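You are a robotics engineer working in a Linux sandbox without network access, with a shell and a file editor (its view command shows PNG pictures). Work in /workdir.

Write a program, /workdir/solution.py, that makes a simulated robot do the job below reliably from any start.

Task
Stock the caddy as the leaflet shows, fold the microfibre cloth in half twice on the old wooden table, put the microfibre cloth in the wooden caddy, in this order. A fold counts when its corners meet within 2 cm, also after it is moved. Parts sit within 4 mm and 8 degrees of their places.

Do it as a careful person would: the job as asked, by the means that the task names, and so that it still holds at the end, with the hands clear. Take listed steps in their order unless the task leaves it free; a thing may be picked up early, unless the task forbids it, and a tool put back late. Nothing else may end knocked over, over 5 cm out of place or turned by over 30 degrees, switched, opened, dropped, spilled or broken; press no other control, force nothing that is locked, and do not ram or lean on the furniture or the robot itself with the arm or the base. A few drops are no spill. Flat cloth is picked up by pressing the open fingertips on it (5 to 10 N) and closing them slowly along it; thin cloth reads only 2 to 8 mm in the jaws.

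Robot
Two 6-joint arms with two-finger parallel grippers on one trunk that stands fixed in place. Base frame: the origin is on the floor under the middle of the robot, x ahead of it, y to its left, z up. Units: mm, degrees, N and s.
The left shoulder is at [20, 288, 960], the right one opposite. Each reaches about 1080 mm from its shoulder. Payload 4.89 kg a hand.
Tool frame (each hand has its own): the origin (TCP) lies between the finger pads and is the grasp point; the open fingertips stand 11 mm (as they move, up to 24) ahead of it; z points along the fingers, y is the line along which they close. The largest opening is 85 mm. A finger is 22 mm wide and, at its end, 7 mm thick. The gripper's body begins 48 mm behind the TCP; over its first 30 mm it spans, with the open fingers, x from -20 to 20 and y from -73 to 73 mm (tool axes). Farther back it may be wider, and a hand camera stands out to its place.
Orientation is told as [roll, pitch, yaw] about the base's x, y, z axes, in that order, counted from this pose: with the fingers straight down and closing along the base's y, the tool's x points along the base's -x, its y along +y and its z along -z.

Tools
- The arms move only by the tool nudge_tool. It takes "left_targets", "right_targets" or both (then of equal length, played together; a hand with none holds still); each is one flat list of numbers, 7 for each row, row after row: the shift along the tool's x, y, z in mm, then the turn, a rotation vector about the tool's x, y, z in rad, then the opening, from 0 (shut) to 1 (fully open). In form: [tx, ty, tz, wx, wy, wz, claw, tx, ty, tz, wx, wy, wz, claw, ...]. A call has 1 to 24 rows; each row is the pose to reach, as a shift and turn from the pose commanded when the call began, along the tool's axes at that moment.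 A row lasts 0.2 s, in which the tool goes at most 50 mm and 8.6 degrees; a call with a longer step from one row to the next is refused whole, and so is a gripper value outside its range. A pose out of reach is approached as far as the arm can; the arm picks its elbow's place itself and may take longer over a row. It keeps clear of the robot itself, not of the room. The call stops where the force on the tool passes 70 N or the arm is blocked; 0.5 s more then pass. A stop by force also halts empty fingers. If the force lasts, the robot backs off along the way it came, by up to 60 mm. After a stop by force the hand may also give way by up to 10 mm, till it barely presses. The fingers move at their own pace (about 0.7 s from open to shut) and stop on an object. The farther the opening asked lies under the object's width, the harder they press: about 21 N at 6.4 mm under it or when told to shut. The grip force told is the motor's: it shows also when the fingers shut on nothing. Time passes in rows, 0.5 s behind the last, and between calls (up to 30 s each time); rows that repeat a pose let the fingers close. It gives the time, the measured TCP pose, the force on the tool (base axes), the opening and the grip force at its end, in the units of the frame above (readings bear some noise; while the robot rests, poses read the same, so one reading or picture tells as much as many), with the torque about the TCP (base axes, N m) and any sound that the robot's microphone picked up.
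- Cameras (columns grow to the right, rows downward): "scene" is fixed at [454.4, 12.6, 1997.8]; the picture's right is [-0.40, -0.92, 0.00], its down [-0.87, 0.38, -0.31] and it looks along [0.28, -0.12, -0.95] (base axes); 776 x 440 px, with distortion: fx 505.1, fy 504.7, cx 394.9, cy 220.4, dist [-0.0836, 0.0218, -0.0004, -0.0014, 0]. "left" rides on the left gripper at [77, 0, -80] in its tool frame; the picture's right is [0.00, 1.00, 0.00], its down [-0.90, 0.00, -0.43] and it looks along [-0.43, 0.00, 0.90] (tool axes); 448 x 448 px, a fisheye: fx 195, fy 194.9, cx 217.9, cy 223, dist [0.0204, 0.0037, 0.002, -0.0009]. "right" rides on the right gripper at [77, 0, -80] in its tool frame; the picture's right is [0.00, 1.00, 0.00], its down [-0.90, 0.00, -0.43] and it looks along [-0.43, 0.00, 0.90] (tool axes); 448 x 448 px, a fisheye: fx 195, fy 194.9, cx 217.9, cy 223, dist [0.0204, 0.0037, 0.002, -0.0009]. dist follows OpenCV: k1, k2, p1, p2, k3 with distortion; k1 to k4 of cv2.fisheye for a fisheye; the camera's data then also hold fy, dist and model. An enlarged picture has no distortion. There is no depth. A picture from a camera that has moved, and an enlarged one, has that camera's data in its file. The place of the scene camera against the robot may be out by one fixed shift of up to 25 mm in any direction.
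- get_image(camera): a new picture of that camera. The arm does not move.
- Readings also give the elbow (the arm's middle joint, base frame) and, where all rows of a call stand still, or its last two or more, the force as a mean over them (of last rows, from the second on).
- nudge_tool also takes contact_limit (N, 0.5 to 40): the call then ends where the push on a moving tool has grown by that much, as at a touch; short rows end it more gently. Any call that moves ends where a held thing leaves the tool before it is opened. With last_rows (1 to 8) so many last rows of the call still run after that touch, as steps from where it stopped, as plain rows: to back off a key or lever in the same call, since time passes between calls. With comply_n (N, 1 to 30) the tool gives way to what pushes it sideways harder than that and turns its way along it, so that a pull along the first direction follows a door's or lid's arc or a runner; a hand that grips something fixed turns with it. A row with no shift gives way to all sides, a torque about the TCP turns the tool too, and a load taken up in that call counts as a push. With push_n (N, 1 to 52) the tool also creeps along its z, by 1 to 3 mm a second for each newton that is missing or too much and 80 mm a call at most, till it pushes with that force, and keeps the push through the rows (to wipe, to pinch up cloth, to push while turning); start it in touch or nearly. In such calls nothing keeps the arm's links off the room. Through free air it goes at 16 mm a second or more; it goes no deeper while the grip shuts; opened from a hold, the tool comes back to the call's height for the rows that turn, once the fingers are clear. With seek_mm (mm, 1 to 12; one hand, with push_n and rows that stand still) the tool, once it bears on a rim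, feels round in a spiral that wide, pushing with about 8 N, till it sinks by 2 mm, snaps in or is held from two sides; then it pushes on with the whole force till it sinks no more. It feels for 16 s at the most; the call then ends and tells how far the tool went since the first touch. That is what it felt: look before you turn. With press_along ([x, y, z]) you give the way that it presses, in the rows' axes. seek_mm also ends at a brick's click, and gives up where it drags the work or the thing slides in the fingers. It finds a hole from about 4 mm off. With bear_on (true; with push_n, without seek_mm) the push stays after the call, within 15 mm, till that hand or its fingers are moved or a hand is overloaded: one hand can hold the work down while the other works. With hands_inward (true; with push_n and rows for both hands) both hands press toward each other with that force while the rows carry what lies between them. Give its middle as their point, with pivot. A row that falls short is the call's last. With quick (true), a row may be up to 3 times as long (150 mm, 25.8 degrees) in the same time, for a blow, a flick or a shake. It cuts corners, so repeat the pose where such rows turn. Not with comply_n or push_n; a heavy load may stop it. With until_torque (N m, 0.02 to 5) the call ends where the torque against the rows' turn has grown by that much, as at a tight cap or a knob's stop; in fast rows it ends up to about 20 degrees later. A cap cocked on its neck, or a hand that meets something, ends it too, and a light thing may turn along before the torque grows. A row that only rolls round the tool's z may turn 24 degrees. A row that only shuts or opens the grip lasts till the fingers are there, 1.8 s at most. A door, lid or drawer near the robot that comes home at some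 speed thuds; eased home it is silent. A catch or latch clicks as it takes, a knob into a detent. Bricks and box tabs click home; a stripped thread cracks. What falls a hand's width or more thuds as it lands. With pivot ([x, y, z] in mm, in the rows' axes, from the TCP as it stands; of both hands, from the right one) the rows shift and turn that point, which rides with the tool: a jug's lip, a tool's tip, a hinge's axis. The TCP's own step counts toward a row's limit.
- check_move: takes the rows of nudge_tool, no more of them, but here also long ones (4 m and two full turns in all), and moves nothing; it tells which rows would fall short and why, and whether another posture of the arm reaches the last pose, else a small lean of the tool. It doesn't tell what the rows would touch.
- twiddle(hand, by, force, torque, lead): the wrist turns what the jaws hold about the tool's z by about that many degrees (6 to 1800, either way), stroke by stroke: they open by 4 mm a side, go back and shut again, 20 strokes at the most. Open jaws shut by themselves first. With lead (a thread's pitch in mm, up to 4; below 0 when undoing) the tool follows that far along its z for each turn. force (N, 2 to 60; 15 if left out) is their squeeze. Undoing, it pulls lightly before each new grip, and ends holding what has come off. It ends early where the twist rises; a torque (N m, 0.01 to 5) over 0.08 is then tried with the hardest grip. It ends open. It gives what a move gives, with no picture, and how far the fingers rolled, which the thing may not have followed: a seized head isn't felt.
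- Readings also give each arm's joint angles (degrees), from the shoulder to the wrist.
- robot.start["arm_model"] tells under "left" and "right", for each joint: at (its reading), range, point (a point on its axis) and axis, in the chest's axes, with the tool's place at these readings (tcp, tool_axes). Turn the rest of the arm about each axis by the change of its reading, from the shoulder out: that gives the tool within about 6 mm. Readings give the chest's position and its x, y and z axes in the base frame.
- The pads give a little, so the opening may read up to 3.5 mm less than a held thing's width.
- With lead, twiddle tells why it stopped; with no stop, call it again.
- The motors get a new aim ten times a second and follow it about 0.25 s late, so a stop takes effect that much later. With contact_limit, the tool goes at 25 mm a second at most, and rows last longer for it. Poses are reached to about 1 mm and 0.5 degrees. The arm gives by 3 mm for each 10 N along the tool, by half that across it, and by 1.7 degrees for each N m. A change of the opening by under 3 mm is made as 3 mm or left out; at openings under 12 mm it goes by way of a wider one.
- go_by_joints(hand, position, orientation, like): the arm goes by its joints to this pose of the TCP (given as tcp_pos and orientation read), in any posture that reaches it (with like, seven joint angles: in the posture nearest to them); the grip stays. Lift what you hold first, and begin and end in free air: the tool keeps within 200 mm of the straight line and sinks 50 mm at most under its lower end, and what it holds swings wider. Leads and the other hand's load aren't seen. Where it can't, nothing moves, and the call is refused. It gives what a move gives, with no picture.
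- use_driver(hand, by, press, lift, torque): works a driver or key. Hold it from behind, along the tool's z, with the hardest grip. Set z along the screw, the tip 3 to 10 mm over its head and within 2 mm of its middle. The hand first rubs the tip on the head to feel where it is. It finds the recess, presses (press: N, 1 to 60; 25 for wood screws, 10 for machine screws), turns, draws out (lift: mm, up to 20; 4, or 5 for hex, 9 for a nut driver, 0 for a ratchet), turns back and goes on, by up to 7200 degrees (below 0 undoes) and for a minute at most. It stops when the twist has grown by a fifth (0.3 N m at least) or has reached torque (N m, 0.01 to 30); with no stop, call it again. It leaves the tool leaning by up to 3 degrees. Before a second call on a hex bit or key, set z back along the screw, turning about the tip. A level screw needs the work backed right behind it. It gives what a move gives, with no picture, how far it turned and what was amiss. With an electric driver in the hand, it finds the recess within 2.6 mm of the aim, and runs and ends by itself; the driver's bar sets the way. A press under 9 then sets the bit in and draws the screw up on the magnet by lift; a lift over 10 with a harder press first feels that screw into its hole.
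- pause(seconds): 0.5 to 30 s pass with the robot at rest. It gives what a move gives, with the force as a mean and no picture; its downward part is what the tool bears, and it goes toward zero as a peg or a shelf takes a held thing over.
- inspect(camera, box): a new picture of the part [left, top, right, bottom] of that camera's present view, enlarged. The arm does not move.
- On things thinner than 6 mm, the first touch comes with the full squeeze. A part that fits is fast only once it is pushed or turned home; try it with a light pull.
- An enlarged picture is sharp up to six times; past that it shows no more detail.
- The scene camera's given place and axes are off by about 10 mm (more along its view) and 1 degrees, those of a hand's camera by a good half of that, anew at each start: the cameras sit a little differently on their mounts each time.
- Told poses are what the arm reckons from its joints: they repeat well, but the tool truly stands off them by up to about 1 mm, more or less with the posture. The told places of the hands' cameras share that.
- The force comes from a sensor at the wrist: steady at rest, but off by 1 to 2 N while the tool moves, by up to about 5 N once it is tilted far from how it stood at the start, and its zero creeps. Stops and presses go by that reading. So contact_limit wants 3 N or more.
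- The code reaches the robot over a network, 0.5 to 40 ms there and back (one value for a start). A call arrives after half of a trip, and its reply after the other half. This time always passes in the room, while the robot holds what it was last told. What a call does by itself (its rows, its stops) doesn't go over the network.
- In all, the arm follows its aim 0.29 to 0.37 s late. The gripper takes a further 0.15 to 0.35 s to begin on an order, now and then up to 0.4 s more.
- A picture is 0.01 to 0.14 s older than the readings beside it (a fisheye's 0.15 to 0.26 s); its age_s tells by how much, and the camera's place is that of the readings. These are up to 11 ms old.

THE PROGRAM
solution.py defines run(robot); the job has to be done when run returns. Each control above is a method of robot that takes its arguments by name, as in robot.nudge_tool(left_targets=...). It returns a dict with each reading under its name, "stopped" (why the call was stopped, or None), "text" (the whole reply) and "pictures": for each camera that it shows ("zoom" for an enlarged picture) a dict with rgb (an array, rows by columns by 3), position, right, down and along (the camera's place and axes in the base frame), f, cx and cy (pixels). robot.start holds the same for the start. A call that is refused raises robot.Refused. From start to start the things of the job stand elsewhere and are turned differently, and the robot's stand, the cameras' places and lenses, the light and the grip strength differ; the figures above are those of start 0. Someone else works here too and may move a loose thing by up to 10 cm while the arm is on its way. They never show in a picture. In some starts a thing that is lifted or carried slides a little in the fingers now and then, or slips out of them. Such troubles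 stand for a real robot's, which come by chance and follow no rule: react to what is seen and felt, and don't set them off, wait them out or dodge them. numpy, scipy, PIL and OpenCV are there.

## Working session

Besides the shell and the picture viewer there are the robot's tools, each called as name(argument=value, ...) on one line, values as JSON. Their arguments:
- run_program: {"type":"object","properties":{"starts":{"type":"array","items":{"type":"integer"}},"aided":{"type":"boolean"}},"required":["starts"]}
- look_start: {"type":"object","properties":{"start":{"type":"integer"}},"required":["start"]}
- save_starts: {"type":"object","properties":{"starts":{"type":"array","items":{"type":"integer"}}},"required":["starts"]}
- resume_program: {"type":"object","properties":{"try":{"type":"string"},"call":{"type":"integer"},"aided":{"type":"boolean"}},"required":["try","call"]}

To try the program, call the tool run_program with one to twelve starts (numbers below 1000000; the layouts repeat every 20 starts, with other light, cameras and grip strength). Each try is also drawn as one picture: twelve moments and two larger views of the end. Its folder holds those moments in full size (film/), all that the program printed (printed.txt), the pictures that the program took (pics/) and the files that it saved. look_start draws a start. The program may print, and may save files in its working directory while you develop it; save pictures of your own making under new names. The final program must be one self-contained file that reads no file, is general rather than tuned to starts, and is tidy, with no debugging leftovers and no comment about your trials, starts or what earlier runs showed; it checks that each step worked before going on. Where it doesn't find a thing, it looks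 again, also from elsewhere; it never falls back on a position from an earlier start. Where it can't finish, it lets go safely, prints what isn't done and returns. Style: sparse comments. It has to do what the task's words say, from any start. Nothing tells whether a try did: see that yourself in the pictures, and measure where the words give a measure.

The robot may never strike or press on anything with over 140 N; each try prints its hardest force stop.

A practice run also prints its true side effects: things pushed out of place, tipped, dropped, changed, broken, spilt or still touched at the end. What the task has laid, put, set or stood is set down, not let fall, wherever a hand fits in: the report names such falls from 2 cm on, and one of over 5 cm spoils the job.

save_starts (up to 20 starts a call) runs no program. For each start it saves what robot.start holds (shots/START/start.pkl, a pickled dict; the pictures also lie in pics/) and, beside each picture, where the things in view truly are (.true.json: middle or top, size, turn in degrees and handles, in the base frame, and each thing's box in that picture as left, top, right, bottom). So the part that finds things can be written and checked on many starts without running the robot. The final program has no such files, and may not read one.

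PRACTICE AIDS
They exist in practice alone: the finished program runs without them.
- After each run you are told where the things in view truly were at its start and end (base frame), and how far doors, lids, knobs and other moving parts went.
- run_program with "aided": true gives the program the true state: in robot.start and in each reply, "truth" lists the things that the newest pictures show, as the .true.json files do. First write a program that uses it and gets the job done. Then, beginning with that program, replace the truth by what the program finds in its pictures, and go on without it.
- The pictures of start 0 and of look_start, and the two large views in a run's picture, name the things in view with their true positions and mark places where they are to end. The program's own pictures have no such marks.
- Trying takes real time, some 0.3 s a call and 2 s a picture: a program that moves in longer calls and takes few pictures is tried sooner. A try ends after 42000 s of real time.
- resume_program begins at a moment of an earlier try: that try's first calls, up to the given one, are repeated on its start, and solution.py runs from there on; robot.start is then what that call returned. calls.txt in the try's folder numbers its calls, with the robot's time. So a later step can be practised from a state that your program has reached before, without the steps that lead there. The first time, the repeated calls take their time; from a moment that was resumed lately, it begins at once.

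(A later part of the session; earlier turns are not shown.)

View /workdir/runs/028_start335/film.png

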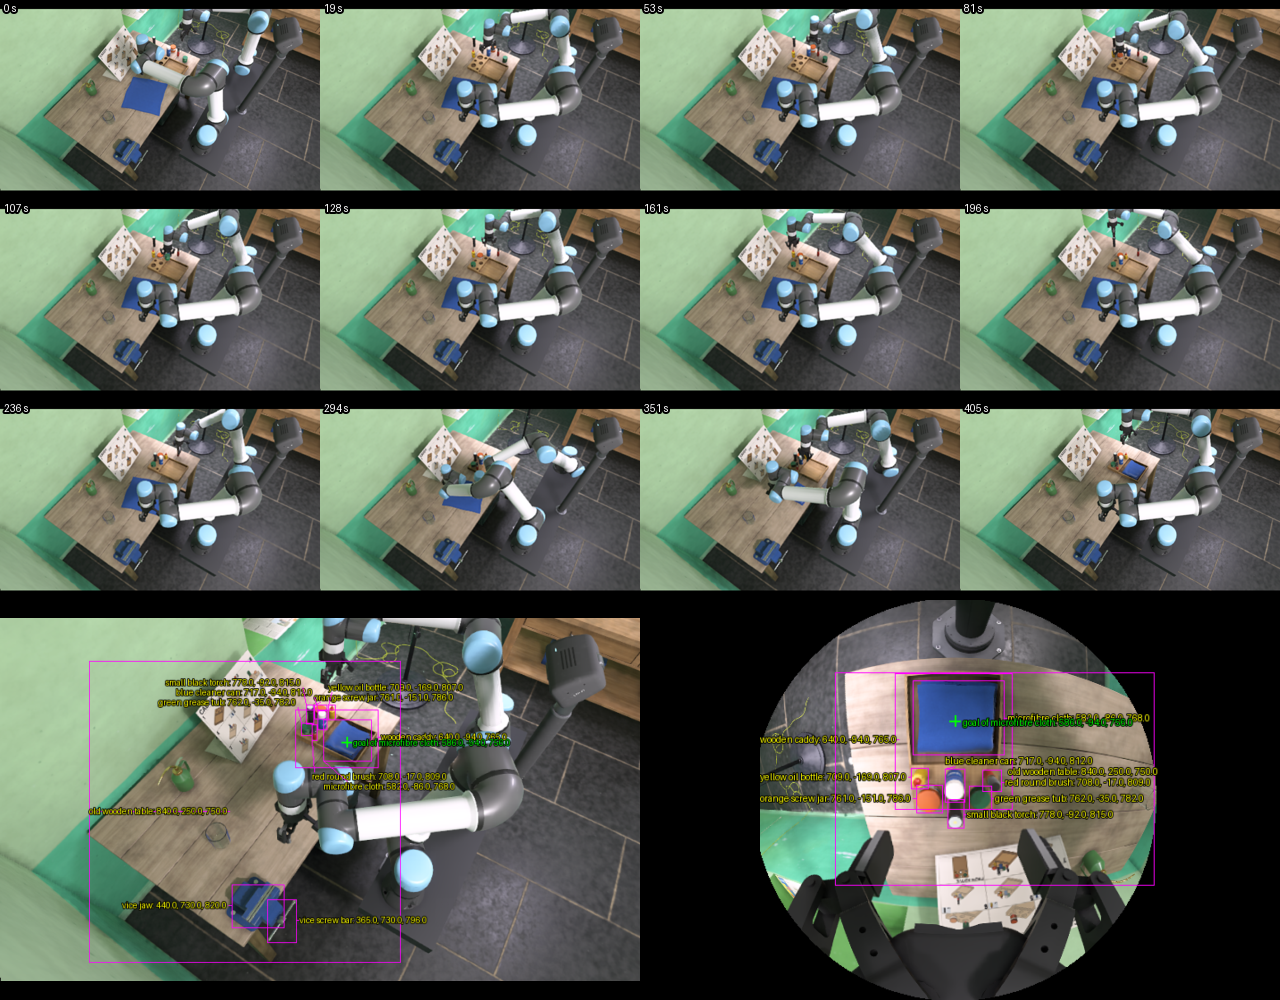

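run_program(starts=[324,325,326,327,328,329,334,339,341,347,354,355])

```text
start 324: the program ran to its end; ended at 416 s after 186 calls; force stops 0; side effects: none; picture: runs/029_start324/film.png
truly, at the start (base frame, mm): wooden caddy middle [690.0, -135.0, 765.0], turned -87.0 degrees; orange screw jar middle [495.0, -327.0, 780.0], turned 145.0 degrees; green grease tub middle [587.0, -296.0, 776.0], turned -70.0 degrees; blue cleaner can middle [974.0, -211.0, 806.0], turned -67.0 degrees; yellow oil bottle middle [783.0, -374.0, 801.0], turned -39.0 degrees; small black torch middle [867.0, -293.0, 809.0], turned 1.0 degrees; red round brush middle [705.0, -288.0, 803.0], turned -92.0 degrees; microfibre cloth middle [668.0, 205.0, 753.0], its own corners [[465.0, 327.0, 754.0], [546.0, 14.0, 753.0], [860.0, 87.0, 754.0], [779.0, 401.0, 753.0]], 100% lying open; old wooden table top [840.0, 200.0, 750.0], turned -90.0 degrees; wooden caddy top [636.0, -138.0, 756.0], turned -87.0 degrees; tumbler middle [750.0, 550.0, 796.0], turned -90.0 degrees; leaflet middle [1027.0, 82.0, 883.0], turned -96.0 degrees
truly, at the end (base frame, mm): wooden caddy middle [690.0, -135.0, 765.0], turned -87.0 degrees; orange screw jar middle [814.0, -187.0, 786.0], turned 145.0 degrees; green grease tub middle [809.0, -71.0, 782.0], turned -70.0 degrees; blue cleaner can middle [765.0, -131.0, 812.0], turned -59.0 degrees; yellow oil bottle middle [762.0, -208.0, 807.0], turned -84.0 degrees; small black torch middle [827.0, -127.0, 815.0], turned 4.0 degrees; red round brush middle [755.0, -57.0, 809.0], turned -167.0 degrees; microfibre cloth middle [630.0, -132.0, 768.0], its own corners [[550.0, -216.0, 769.0], [562.0, -214.0, 777.0], [555.0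, -208.0, 759.0], [554.0, -211.0, 764.0]], 26% lying open; old wooden table top [840.0, 200.0, 750.0], turned -90.0 degrees; wooden caddy top [636.0, -138.0, 756.0], turned -87.0 degrees; vice jaw middle [440.0, 680.0, 820.0], slid to 0.0 (shut 0.0, open 80.0); vice screw bar middle [365.0, 680.0, 796.0], turned to 0.0 degrees (shut 0.0, open 200.0); tumbler middle [750.0, 550.0, 796.0], turned -90.0 degrees
truly, parts that move: vice jaw slides from 0 (shut) to 80 (open) mm: 0 at the start, 0 to 0 on the way, 0 at the end; vice screw bar turns from 0 (shut) to 200 (open) degrees: 0 at the start, 0 to 0 on the way, 0 at the end
Done: the caddy is stocked, and the cloth lies in it, folded twice.

start 325: the program ran to its end; ended at 421 s after 191 calls; force stops 0; side effects: none; picture: runs/029_start325/film.png
truly, at the start (base frame, mm): wooden caddy middle [678.0, -143.0, 765.0], turned -90.0 degrees; orange screw jar middle [522.0, -328.0, 780.0], turned 2.0 degrees; green grease tub middle [644.0, -310.0, 776.0], turned -93.0 degrees; blue cleaner can middle [912.0, -333.0, 806.0], turned 153.0 degrees; yellow oil bottle middle [834.0, -379.0, 801.0], turned -28.0 degrees; small black torch middle [756.0, -325.0, 809.0], turned -168.0 degrees; red round brush middle [729.0, -375.0, 803.0], turned -81.0 degrees; microfibre cloth middle [680.0, 223.0, 753.0], its own corners [[509.0, 386.0, 754.0], [518.0, 63.0, 753.0], [841.0, 66.0, 754.0], [832.0, 389.0, 753.0]], 100% lying open; old wooden table top [840.0, 200.0, 750.0], turned -90.0 degrees; wooden caddy top [624.0, -143.0, 756.0], turned -90.0 degrees
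truly, at the end (base frame, mm): wooden caddy middle [678.0, -143.0, 765.0], turned -90.0 degrees; orange screw jar middle [800.0, -200.0, 786.0], turned 2.0 degrees; green grease tub middle [801.0, -85.0, 782.0], turned -93.0 degrees; blue cleaner can middle [754.0, -143.0, 812.0], turned 154.0 degrees; yellow oil bottle middle [748.0, -219.0, 807.0], turned 3.0 degrees; small black torch middle [816.0, -142.0, 815.0], turned -169.0 degrees; red round brush middle [748.0, -66.0, 809.0], turned -157.0 degrees; microfibre cloth middle [624.0, -140.0, 768.0], its own corners [[544.0, -223.0, 768.0], [554.0, -222.0, 777.0], [541.0, -214.0, 759.0], [553.0, -219.0, 764.0]], 26% lying open; old wooden table top [840.0, 200.0, 750.0], turned -90.0 degrees; wooden caddy top [624.0, -143.0, 756.0], turned -90.0 degrees; vice jaw middle [440.0, 680.0, 820.0], slid to 0.0 (shut 0.0, open 80.0); vice screw bar middle [365.0, 680.0, 796.0], turned to 0.0 degrees (shut 0.0, open 200.0); tumbler middle [750.0, 550.0, 796.0], turned -90.0 degrees
truly, parts that move: vice jaw slides from 0 (shut) to 80 (open) mm: 0 at the start, 0 to 0 on the way, 0 at the end; vice screw bar turns from 0 (shut) to 200 (open) degrees: 0 at the start, 0 to 0 on the way, 0 at the end
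Done: the caddy is stocked, and the cloth lies in it, folded twice.

start 326: the program ran to its end; ended at 432 s after 193 calls; force stops 0; side effects: none; picture: runs/029_start326/film.png
truly, at the start (base frame, mm): wooden caddy middle [722.0, -184.0, 765.0], turned -87.0 degrees; orange screw jar middle [534.0, -348.0, 780.0], turned 60.0 degrees; green grease tub middle [743.0, -342.0, 776.0], turned -72.0 degrees; blue cleaner can middle [561.0, -428.0, 806.0], turned -101.0 degrees; yellow oil bottle middle [938.0, -328.0, 801.0], turned 58.0 degrees; small black torch middle [796.0, -415.0, 809.0], turned -5.0 degrees; red round brush middle [677.0, -394.0, 803.0], turned -95.0 degrees; microfibre cloth middle [721.0, 116.0, 753.0], its own corners [[570.0, 298.0, 754.0], [543.0, -24.0, 753.0], [863.0, -59.0, 754.0], [892.0, 264.0, 753.0]], 100% lying open; old wooden table top [890.0, 150.0, 750.0], turned -90.0 degrees; wooden caddy top [668.0, -186.0, 756.0], turned -87.0 degrees; tumbler middle [800.0, 500.0, 796.0], turned -90.0 degrees
truly, at the end (base frame, mm): wooden caddy middle [722.0, -184.0, 765.0], turned -87.0 degrees; orange screw jar middle [844.0, -237.0, 786.0], turned 59.0 degrees; green grease tub middle [841.0, -121.0, 782.0], turned -72.0 degrees; blue cleaner can middle [798.0, -181.0, 812.0], turned -101.0 degrees; yellow oil bottle middle [794.0, -257.0, 807.0], turned 12.0 degrees; small black torch middle [859.0, -177.0, 815.0], turned -5.0 degrees; red round brush middle [787.0, -106.0, 809.0], turned -170.0 degrees; microfibre cloth middle [666.0, -183.0, 768.0], its own corners [[589.0, -268.0, 768.0], [598.0, -267.0, 776.0], [583.0, -257.0, 759.0], [597.0, -265.0, 764.0]], 26% lying open; old wooden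 table top [890.0, 150.0, 750.0], turned -90.0 degrees; wooden caddy top [668.0, -186.0, 756.0], turned -87.0 degrees; vice jaw middle [490.0, 630.0, 820.0], slid to 0.0 (shut 0.0, open 80.0); vice screw bar middle [415.0, 630.0, 796.0], turned to 0.0 degrees (shut 0.0, open 200.0); leaflet middle [1054.0, -37.0, 883.0], turned -92.0 degrees
truly, parts that move: vice jaw slides from 0 (shut) to 80 (open) mm: 0 at the start, 0 to 0 on the way, 0 at the end; vice screw bar turns from 0 (shut) to 200 (open) degrees: 0 at the start, 0 to 0 on the way, 0 at the end
Done: the caddy is stocked, and the cloth lies in it, folded twice.

start 327: the program ran to its end; ended at 443 s after 196 calls; force stops 0; side effects: none; picture: runs/029_start327/film.png
truly, at the start (base frame, mm): wooden caddy middle [748.0, -131.0, 765.0], turned -89.0 degrees; orange screw jar middle [688.0, -296.0, 780.0], turned 10.0 degrees; green grease tub middle [828.0, -351.0, 776.0], turned 2.0 degrees; blue cleaner can middle [762.0, -304.0, 806.0], turned -98.0 degrees; yellow oil bottle middle [910.0, -367.0, 801.0], turned -10.0 degrees; small black torch middle [855.0, -276.0, 809.0], turned -133.0 degrees; red round brush middle [769.0, -367.0, 803.0], turned -93.0 degrees; microfibre cloth middle [753.0, 187.0, 753.0], its own corners [[569.0, 336.0, 754.0], [604.0, 15.0, 753.0], [926.0, 43.0, 754.0], [891.0, 365.0, 753.0]], 100% lying open; old wooden table top [940.0, 200.0, 750.0], turned -90.0 degrees; wooden caddy top [694.0, -132.0, 756.0], turned -89.0 degrees
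truly, at the end (base frame, mm): wooden caddy middle [748.0, -131.0, 765.0], turned -89.0 degrees; orange screw jar middle [869.0, -186.0, 786.0], turned 26.0 degrees; green grease tub middle [869.0, -69.0, 782.0], turned 25.0 degrees; blue cleaner can middle [824.0, -129.0, 812.0], turned -113.0 degrees; yellow oil bottle middle [820.0, -205.0, 807.0], turned -19.0 degrees; small black torch middle [886.0, -126.0, 815.0], turned -170.0 degrees; red round brush middle [814.0, -54.0, 809.0], turned -108.0 degrees; microfibre cloth middle [686.0, -129.0, 768.0], its own corners [[605.0, -211.0, 769.0], [616.0, -211.0, 777.0], [611.0, -207.0, 759.0], [608.0, -209.0, 764.0]], 26% lying open; old wooden table top [940.0, 200.0, 750.0], turned -90.0 degrees; wooden caddy top [694.0, -132.0, 756.0], turned -89.0 degrees; vice jaw middle [540.0, 680.0, 820.0], slid to 0.0 (shut 0.0, open 80.0); vice screw bar middle [465.0, 680.0, 796.0], turned to 0.0 degrees (shut 0.0, open 200.0); leaflet middle [1087.0, -85.0, 883.0], turned -97.0 degrees
truly, parts that move: vice jaw slides from 0 (shut) to 80 (open) mm: 0 at the start, 0 to 0 on the way, 0 at the end; vice screw bar turns from 0 (shut) to 200 (open) degrees: 0 at the start, 0 to 0 on the way, 0 at the end
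Done: the caddy is stocked, and the cloth lies in it, folded twice.

start 328: the program ran to its end; ended at 406 s after 185 calls; force stops 0; side effects: none; picture: runs/029_start328/film.png
truly, at the start (base frame, mm): wooden caddy middle [687.0, -43.0, 765.0], turned -90.0 degrees; orange screw jar middle [584.0, -208.0, 780.0], turned 5.0 degrees; green grease tub middle [775.0, -261.0, 776.0], turned -66.0 degrees; blue cleaner can middle [899.0, -132.0, 806.0], turned -12.0 degrees; yellow oil bottle middle [995.0, -226.0, 801.0], turned -85.0 degrees; small black torch middle [900.0, -206.0, 809.0], turned -12.0 degrees; red round brush middle [700.0, -234.0, 803.0], turned -113.0 degrees; microfibre cloth middle [721.0, 296.0, 753.0], its own corners [[572.0, 480.0, 754.0], [540.0, 158.0, 753.0], [860.0, 119.0, 754.0], [893.0, 441.0, 753.0]], 100% lying open; old wooden table top [890.0, 300.0, 750.0], turned -90.0 degrees; wooden caddy top [633.0, -42.0, 756.0], turned -90.0 degrees
truly, at the end (base frame, mm): wooden caddy middle [688.0, -43.0, 765.0], turned -90.0 degrees; orange screw jar middle [808.0, -102.0, 786.0], turned 5.0 degrees; green grease tub middle [810.0, 14.0, 782.0], turned -65.0 degrees; blue cleaner can middle [763.0, -43.0, 812.0], turned -12.0 degrees; yellow oil bottle middle [755.0, -119.0, 807.0], turned -122.0 degrees; small black torch middle [826.0, -41.0, 815.0], turned -12.0 degrees; red round brush middle [758.0, 32.0, 809.0], turned 179.0 degrees; microfibre cloth middle [636.0, -40.0, 768.0], its own corners [[550.0, -122.0, 767.0], [563.0, -120.0, 777.0], [563.0, -116.0, 759.0], [560.0, -119.0, 764.0]], 26% lying open; old wooden table top [890.0, 300.0, 750.0], turned -90.0 degrees; wooden caddy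 top [633.0, -42.0, 756.0], turned -90.0 degrees; vice jaw middle [490.0, 780.0, 820.0], slid to 0.0 (shut 0.0, open 80.0); vice screw bar middle [415.0, 780.0, 796.0], turned to 0.0 degrees (shut 0.0, open 200.0)
truly, parts that move: vice jaw slides from 0 (shut) to 80 (open) mm: 0 at the start, 0 to 0 on the way, 0 at the end; vice screw bar turns from 0 (shut) to 200 (open) degrees: 0 at the start, 0 to 0 on the way, 0 at the end
Done: the caddy is stocked, and the cloth lies in it, folded twice.

start 329: the program ran to its end; ended at 415 s after 189 calls; force stops 0; side effects: none; picture: runs/029_start329/film.png
truly, at the start (base frame, mm): wooden caddy middle [632.0, -158.0, 765.0], turned -90.0 degrees; orange screw jar middle [568.0, -312.0, 780.0], turned -98.0 degrees; green grease tub middle [712.0, -386.0, 776.0], turned 70.0 degrees; blue cleaner can middle [868.0, -179.0, 806.0], turned 130.0 degrees; yellow oil bottle middle [847.0, -265.0, 801.0], turned -93.0 degrees; small black torch middle [488.0, -312.0, 809.0], turned 94.0 degrees; red round brush middle [657.0, -316.0, 803.0], turned -118.0 degrees; microfibre cloth middle [659.0, 183.0, 753.0], its own corners [[518.0, 373.0, 754.0], [473.0, 52.0, 753.0], [792.0, 1.0, 754.0], [837.0, 321.0, 753.0]], 100% lying open; old wooden table top [840.0, 200.0, 750.0], turned -90.0 degrees; wooden caddy top [578.0, -157.0, 756.0], turned -90.0 degrees
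truly, at the end (base frame, mm): wooden caddy middle [632.0, -158.0, 765.0], turned -90.0 degrees; orange screw jar middle [751.0, -216.0, 786.0], turned -98.0 degrees; green grease tub middle [755.0, -101.0, 782.0], turned 70.0 degrees; blue cleaner can middle [708.0, -159.0, 812.0], turned 132.0 degrees; yellow oil bottle middle [700.0, -234.0, 807.0], turned -132.0 degrees; small black torch middle [770.0, -158.0, 815.0], turned 94.0 degrees; red round brush middle [702.0, -81.0, 809.0], turned 159.0 degrees; microfibre cloth middle [578.0, -149.0, 768.0], its own corners [[493.0, -227.0, 768.0], [503.0, -232.0, 776.0], [505.0, -233.0, 759.0], [501.0, -223.0, 764.0]], 27% lying open; old wooden table top [840.0, 200.0, 750.0], turned -90.0 degrees; wooden caddy top [578.0, -157.0, 756.0], turned -90.0 degrees; vice jaw middle [440.0, 680.0, 820.0], slid to 0.0 (shut 0.0, open 80.0); vice screw bar middle [365.0, 680.0, 796.0], turned to 0.0 degrees (shut 0.0, open 200.0); tumbler middle [750.0, 550.0, 796.0], turned -90.0 degrees
truly, parts that move: vice jaw slides from 0 (shut) to 80 (open) mm: 0 at the start, 0 to 0 on the way, 0 at the end; vice screw bar turns from 0 (shut) to 200 (open) degrees: 0 at the start, 0 to 0 on the way, 0 at the end
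Done: the caddy is stocked, and the cloth lies in it, folded twice.

start 334: the program ran to its end; ended at 426 s after 188 calls; force stops 0; side effects: none; picture: runs/029_start334/film.png
truly, at the start (base frame, mm): wooden caddy middle [731.0, -183.0, 765.0], turned -88.0 degrees; orange screw jar middle [677.0, -357.0, 780.0], turned 96.0 degrees; green grease tub middle [589.0, -339.0, 776.0], turned -100.0 degrees; blue cleaner can middle [585.0, -440.0, 806.0], turned -61.0 degrees; yellow oil bottle middle [835.0, -401.0, 801.0], turned -178.0 degrees; small black torch middle [1026.0, -309.0, 809.0], turned 103.0 degrees; red round brush middle [744.0, -370.0, 803.0], turned -79.0 degrees; microfibre cloth middle [796.0, 116.0, 753.0], its own corners [[600.0, 249.0, 754.0], [663.0, -68.0, 753.0], [981.0, -12.0, 754.0], [918.0, 305.0, 753.0]], 100% lying open; old wooden table top [940.0, 150.0, 750.0], turned -90.0 degrees; wooden caddy top [677.0, -185.0, 756.0], turned -88.0 degrees
truly, at the end (base frame, mm): wooden caddy middle [731.0, -183.0, 765.0], turned -88.0 degrees; orange screw jar middle [854.0, -235.0, 786.0], turned 96.0 degrees; green grease tub middle [851.0, -121.0, 782.0], turned -100.0 degrees; blue cleaner can middle [807.0, -180.0, 812.0], turned -68.0 degrees; yellow oil bottle middle [803.0, -256.0, 807.0], turned -178.0 degrees; small black torch middle [868.0, -176.0, 815.0], turned 179.0 degrees; red round brush middle [797.0, -103.0, 809.0], turned 139.0 degrees; microfibre cloth middle [675.0, -183.0, 768.0], its own corners [[595.0, -270.0, 764.0], [604.0, -272.0, 775.0], [611.0, -268.0, 759.0], [602.0, -258.0, 763.0]], 27% lying open; old wooden table top [940.0, 150.0, 750.0], turned -90.0 degrees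; wooden caddy top [677.0, -185.0, 756.0], turned -88.0 degrees; vice jaw middle [540.0, 630.0, 820.0], slid to 0.0 (shut 0.0, open 80.0); vice screw bar middle [465.0, 630.0, 796.0], turned to 0.0 degrees (shut 0.0, open 200.0)
truly, parts that move: vice jaw slides from 0 (shut) to 80 (open) mm: 0 at the start, 0 to 0 on the way, 0 at the end; vice screw bar turns from 0 (shut) to 200 (open) degrees: 0 at the start, 0 to 0 on the way, 0 at the end
Done: the caddy is stocked, and the cloth lies in it, folded twice.

start 339: the program ran to its end; ended at 450 s after 203 calls; force stops 0; side effects: none; picture: runs/029_start339/film.png
truly, at the start (base frame, mm): wooden caddy middle [762.0, -96.0, 765.0], turned -91.0 degrees; orange screw jar middle [629.0, -278.0, 780.0], turned -50.0 degrees; green grease tub middle [830.0, -306.0, 776.0], turned -79.0 degrees; blue cleaner can middle [987.0, -277.0, 806.0], turned 95.0 degrees; yellow oil bottle middle [896.0, -319.0, 801.0], turned -89.0 degrees; small black torch middle [913.0, -247.0, 809.0], turned -14.0 degrees; red round brush middle [756.0, -322.0, 803.0], turned -90.0 degrees; microfibre cloth middle [772.0, 272.0, 753.0], its own corners [[642.0, 469.0, 754.0], [579.0, 152.0, 753.0], [895.0, 83.0, 754.0], [958.0, 400.0, 753.0]], 100% lying open; old wooden table top [940.0, 250.0, 750.0], turned -90.0 degrees; wooden caddy top [707.0, -95.0, 756.0], turned -91.0 degrees
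truly, at the end (base frame, mm): wooden caddy middle [762.0, -96.0, 765.0], turned -91.0 degrees; orange screw jar middle [881.0, -157.0, 786.0], turned -64.0 degrees; green grease tub middle [885.0, -41.0, 782.0], turned -87.0 degrees; blue cleaner can middle [839.0, -97.0, 812.0], turned 96.0 degrees; yellow oil bottle middle [830.0, -174.0, 807.0], turned -172.0 degrees; small black torch middle [899.0, -99.0, 815.0], turned -21.0 degrees; red round brush middle [833.0, -22.0, 809.0], turned -165.0 degrees; microfibre cloth middle [709.0, -93.0, 768.0], its own corners [[618.0, -169.0, 766.0], [628.0, -167.0, 776.0], [633.0, -169.0, 759.0], [629.0, -167.0, 764.0]], 27% lying open; old wooden table top [940.0, 250.0, 750.0], turned -90.0 degrees; wooden caddy top [707.0, -95.0, 756.0], turned -91.0 degrees; vice jaw middle [540.0, 730.0, 820.0], slid to 0.0 (shut 0.0, open 80.0); vice screw bar middle [465.0, 730.0, 796.0], turned to 0.0 degrees (shut 0.0, open 200.0); leaflet middle [1104.0, 36.0, 883.0], turned -76.0 degrees
truly, parts that move: vice jaw slides from 0 (shut) to 80 (open) mm: 0 at the start, 0 to 0 on the way, 0 at the end; vice screw bar turns from 0 (shut) to 200 (open) degrees: 0 at the start, 0 to 0 on the way, 0 at the end
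Done: the caddy is stocked, and the cloth lies in it, folded twice.

start 341: the program ran to its end; ended at 430 s after 200 calls; force stops 0; side effects: none; picture: runs/029_start341/film.png
truly, at the start (base frame, mm): wooden caddy middle [698.0, -45.0, 765.0], turned -90.0 degrees; orange screw jar middle [534.0, -260.0, 780.0], turned -48.0 degrees; green grease tub middle [734.0, -195.0, 776.0], turned 138.0 degrees; blue cleaner can middle [920.0, -193.0, 806.0], turned 117.0 degrees; yellow oil bottle middle [842.0, -247.0, 801.0], turned -49.0 degrees; small black torch middle [916.0, -115.0, 809.0], turned 91.0 degrees; red round brush middle [605.0, -225.0, 803.0], turned -70.0 degrees; microfibre cloth middle [760.0, 253.0, 753.0], its own corners [[575.0, 400.0, 754.0], [613.0, 79.0, 753.0], [934.0, 111.0, 754.0], [896.0, 432.0, 753.0]], 100% lying open; old wooden table top [890.0, 300.0, 750.0], turned -90.0 degrees; wooden caddy top [643.0, -45.0, 756.0], turned -90.0 degrees; tumbler middle [800.0, 650.0, 796.0], turned -90.0 degrees
truly, at the end (base frame, mm): wooden caddy middle [697.0, -45.0, 765.0], turned -90.0 degrees; orange screw jar middle [817.0, -103.0, 786.0], turned -49.0 degrees; green grease tub middle [819.0, 13.0, 782.0], turned 138.0 degrees; blue cleaner can middle [772.0, -45.0, 812.0], turned 117.0 degrees; yellow oil bottle middle [766.0, -121.0, 807.0], turned -47.0 degrees; small black torch middle [835.0, -45.0, 815.0], turned 84.0 degrees; red round brush middle [766.0, 32.0, 809.0], turned -138.0 degrees; microfibre cloth middle [646.0, -40.0, 768.0], its own corners [[561.0, -118.0, 768.0], [570.0, -120.0, 777.0], [575.0, -123.0, 759.0], [567.0, -114.0, 764.0]], 27% lying open; old wooden table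 top [890.0, 300.0, 750.0], turned -90.0 degrees; wooden caddy top [643.0, -45.0, 756.0], turned -90.0 degrees; vice jaw middle [490.0, 780.0, 820.0], slid to 0.0 (shut 0.0, open 80.0); vice screw bar middle [415.0, 780.0, 796.0], turned to 0.0 degrees (shut 0.0, open 200.0)
truly, parts that move: vice jaw slides from 0 (shut) to 80 (open) mm: 0 at the start, 0 to 0 on the way, 0 at the end; vice screw bar turns from 0 (shut) to 200 (open) degrees: 0 at the start, 0 to 0 on the way, 0 at the end
Done: the caddy is stocked, and the cloth lies in it, folded twice.

start 347: the program ran to its end; ended at 447 s after 194 calls; force stops 0; side effects: none; picture: runs/029_start347/film.png
truly, at the start (base frame, mm): wooden caddy middle [748.0, -131.0, 765.0], turned -89.0 degrees; orange screw jar middle [688.0, -296.0, 780.0], turned 10.0 degrees; green grease tub middle [828.0, -351.0, 776.0], turned 2.0 degrees; blue cleaner can middle [762.0, -304.0, 806.0], turned -98.0 degrees; yellow oil bottle middle [910.0, -367.0, 801.0], turned -10.0 degrees; small black torch middle [855.0, -276.0, 809.0], turned -133.0 degrees; red round brush middle [769.0, -367.0, 803.0], turned -93.0 degrees; microfibre cloth middle [753.0, 187.0, 753.0], its own corners [[569.0, 336.0, 754.0], [604.0, 15.0, 753.0], [926.0, 43.0, 754.0], [891.0, 365.0, 753.0]], 100% lying open; old wooden table top [940.0, 200.0, 750.0], turned -90.0 degrees; wooden caddy top [694.0, -132.0, 756.0], turned -89.0 degrees
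truly, at the end (base frame, mm): wooden caddy middle [748.0, -131.0, 765.0], turned -89.0 degrees; orange screw jar middle [869.0, -186.0, 786.0], turned 26.0 degrees; green grease tub middle [870.0, -70.0, 782.0], turned 25.0 degrees; blue cleaner can middle [825.0, -129.0, 812.0], turned -112.0 degrees; yellow oil bottle middle [820.0, -205.0, 807.0], turned 12.0 degrees; small black torch middle [885.0, -127.0, 815.0], turned -35.0 degrees; red round brush middle [815.0, -54.0, 809.0], turned -108.0 degrees; microfibre cloth middle [693.0, -129.0, 768.0], its own corners [[612.0, -211.0, 769.0], [624.0, -212.0, 777.0], [610.0, -204.0, 759.0], [621.0, -210.0, 765.0]], 27% lying open; old wooden table top [940.0, 200.0, 750.0], turned -90.0 degrees; wooden caddy top [694.0, -132.0, 756.0], turned -89.0 degrees; vice jaw middle [540.0, 680.0, 820.0], slid to 0.0 (shut 0.0, open 80.0); vice screw bar middle [465.0, 680.0, 796.0], turned to 0.0 degrees (shut 0.0, open 200.0); leaflet middle [1087.0, -85.0, 883.0], turned -97.0 degrees
truly, parts that move: vice jaw slides from 0 (shut) to 80 (open) mm: 0 at the start, 0 to 0 on the way, 0 at the end; vice screw bar turns from 0 (shut) to 200 (open) degrees: 0 at the start, 0 to 0 on the way, 0 at the end
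Done: the caddy is stocked, and the cloth lies in it, folded twice.

start 354: the program ran to its end; ended at 429 s after 190 calls; force stops 0; side effects: none; picture: runs/029_start354/film.png
truly, at the start (base frame, mm): wooden caddy middle [731.0, -183.0, 765.0], turned -88.0 degrees; orange screw jar middle [677.0, -357.0, 780.0], turned 96.0 degrees; green grease tub middle [589.0, -339.0, 776.0], turned -100.0 degrees; blue cleaner can middle [585.0, -440.0, 806.0], turned -61.0 degrees; yellow oil bottle middle [835.0, -401.0, 801.0], turned -178.0 degrees; small black torch middle [1026.0, -309.0, 809.0], turned 103.0 degrees; red round brush middle [744.0, -370.0, 803.0], turned -79.0 degrees; microfibre cloth middle [796.0, 116.0, 753.0], its own corners [[600.0, 249.0, 754.0], [663.0, -68.0, 753.0], [981.0, -12.0, 754.0], [918.0, 305.0, 753.0]], 100% lying open; old wooden table top [940.0, 150.0, 750.0], turned -90.0 degrees; wooden caddy top [677.0, -185.0, 756.0], turned -88.0 degrees
truly, at the end (base frame, mm): wooden caddy middle [731.0, -183.0, 765.0], turned -88.0 degrees; orange screw jar middle [853.0, -237.0, 786.0], turned 96.0 degrees; green grease tub middle [852.0, -121.0, 782.0], turned -100.0 degrees; blue cleaner can middle [807.0, -180.0, 812.0], turned -68.0 degrees; yellow oil bottle middle [804.0, -257.0, 807.0], turned -178.0 degrees; small black torch middle [869.0, -177.0, 815.0], turned 179.0 degrees; red round brush middle [796.0, -105.0, 809.0], turned 139.0 degrees; microfibre cloth middle [679.0, -185.0, 768.0], its own corners [[596.0, -267.0, 767.0], [609.0, -267.0, 777.0], [610.0, -270.0, 759.0], [606.0, -267.0, 764.0]], 26% lying open; old wooden table top [940.0, 150.0, 750.0], turned -90.0 degrees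; wooden caddy top [677.0, -185.0, 756.0], turned -88.0 degrees; vice jaw middle [540.0, 630.0, 820.0], slid to 0.0 (shut 0.0, open 80.0); vice screw bar middle [465.0, 630.0, 796.0], turned to 0.0 degrees (shut 0.0, open 200.0)
truly, parts that move: vice jaw slides from 0 (shut) to 80 (open) mm: 0 at the start, 0 to 0 on the way, 0 at the end; vice screw bar turns from 0 (shut) to 200 (open) degrees: 0 at the start, 0 to 0 on the way, 0 at the end
Done: the caddy is stocked, and the cloth lies in it, folded twice.

start 355: the program ran to its end; ended at 421 s after 186 calls; force stops 0; side effects: none; picture: runs/029_start355/film.png
truly, at the start (base frame, mm): wooden caddy middle [641.0, -94.0, 765.0], turned -90.0 degrees; orange screw jar middle [717.0, -315.0, 780.0], turned -166.0 degrees; green grease tub middle [551.0, -256.0, 776.0], turned -145.0 degrees; blue cleaner can middle [724.0, -241.0, 806.0], turned -87.0 degrees; yellow oil bottle middle [836.0, -147.0, 801.0], turned -111.0 degrees; small black torch middle [908.0, -272.0, 809.0], turned 143.0 degrees; red round brush middle [641.0, -284.0, 803.0], turned -82.0 degrees; microfibre cloth middle [658.0, 258.0, 753.0], its own corners [[447.0, 364.0, 754.0], [550.0, 58.0, 753.0], [858.0, 155.0, 754.0], [755.0, 462.0, 753.0]], 100% lying open; old wooden table top [840.0, 250.0, 750.0], turned -90.0 degrees; wooden caddy top [587.0, -94.0, 756.0], turned -90.0 degrees
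truly, at the end (base frame, mm): wooden caddy middle [641.0, -94.0, 765.0], turned -90.0 degrees; orange screw jar middle [762.0, -151.0, 786.0], turned -143.0 degrees; green grease tub middle [763.0, -36.0, 782.0], turned -149.0 degrees; blue cleaner can middle [717.0, -94.0, 812.0], turned -87.0 degrees; yellow oil bottle middle [710.0, -169.0, 807.0], turned 136.0 degrees; small black torch middle [779.0, -93.0, 815.0], turned 144.0 degrees; red round brush middle [709.0, -17.0, 809.0], turned -173.0 degrees; microfibre cloth middle [587.0, -87.0, 768.0], its own corners [[503.0, -164.0, 770.0], [514.0, -170.0, 777.0], [508.0, -167.0, 759.0], [506.0, -157.0, 765.0]], 27% lying open; old wooden table top [840.0, 250.0, 750.0], turned -90.0 degrees; wooden caddy top [587.0, -94.0, 756.0], turned -90.0 degrees; vice jaw middle [440.0, 730.0, 820.0], slid to 0.0 (shut 0.0, open 80.0); vice screw bar middle [365.0, 730.0, 796.0], turned to 0.0 degrees (shut 0.0, open 200.0)
truly, parts that move: vice jaw slides from 0 (shut) to 80 (open) mm: 0 at the start, 0 to 0 on the way, 0 at the end; vice screw bar turns from 0 (shut) to 200 (open) degrees: 0 at the start, 0 to 0 on the way, 0 at the end
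Done: the caddy is stocked, and the cloth lies in it, folded twice.
```

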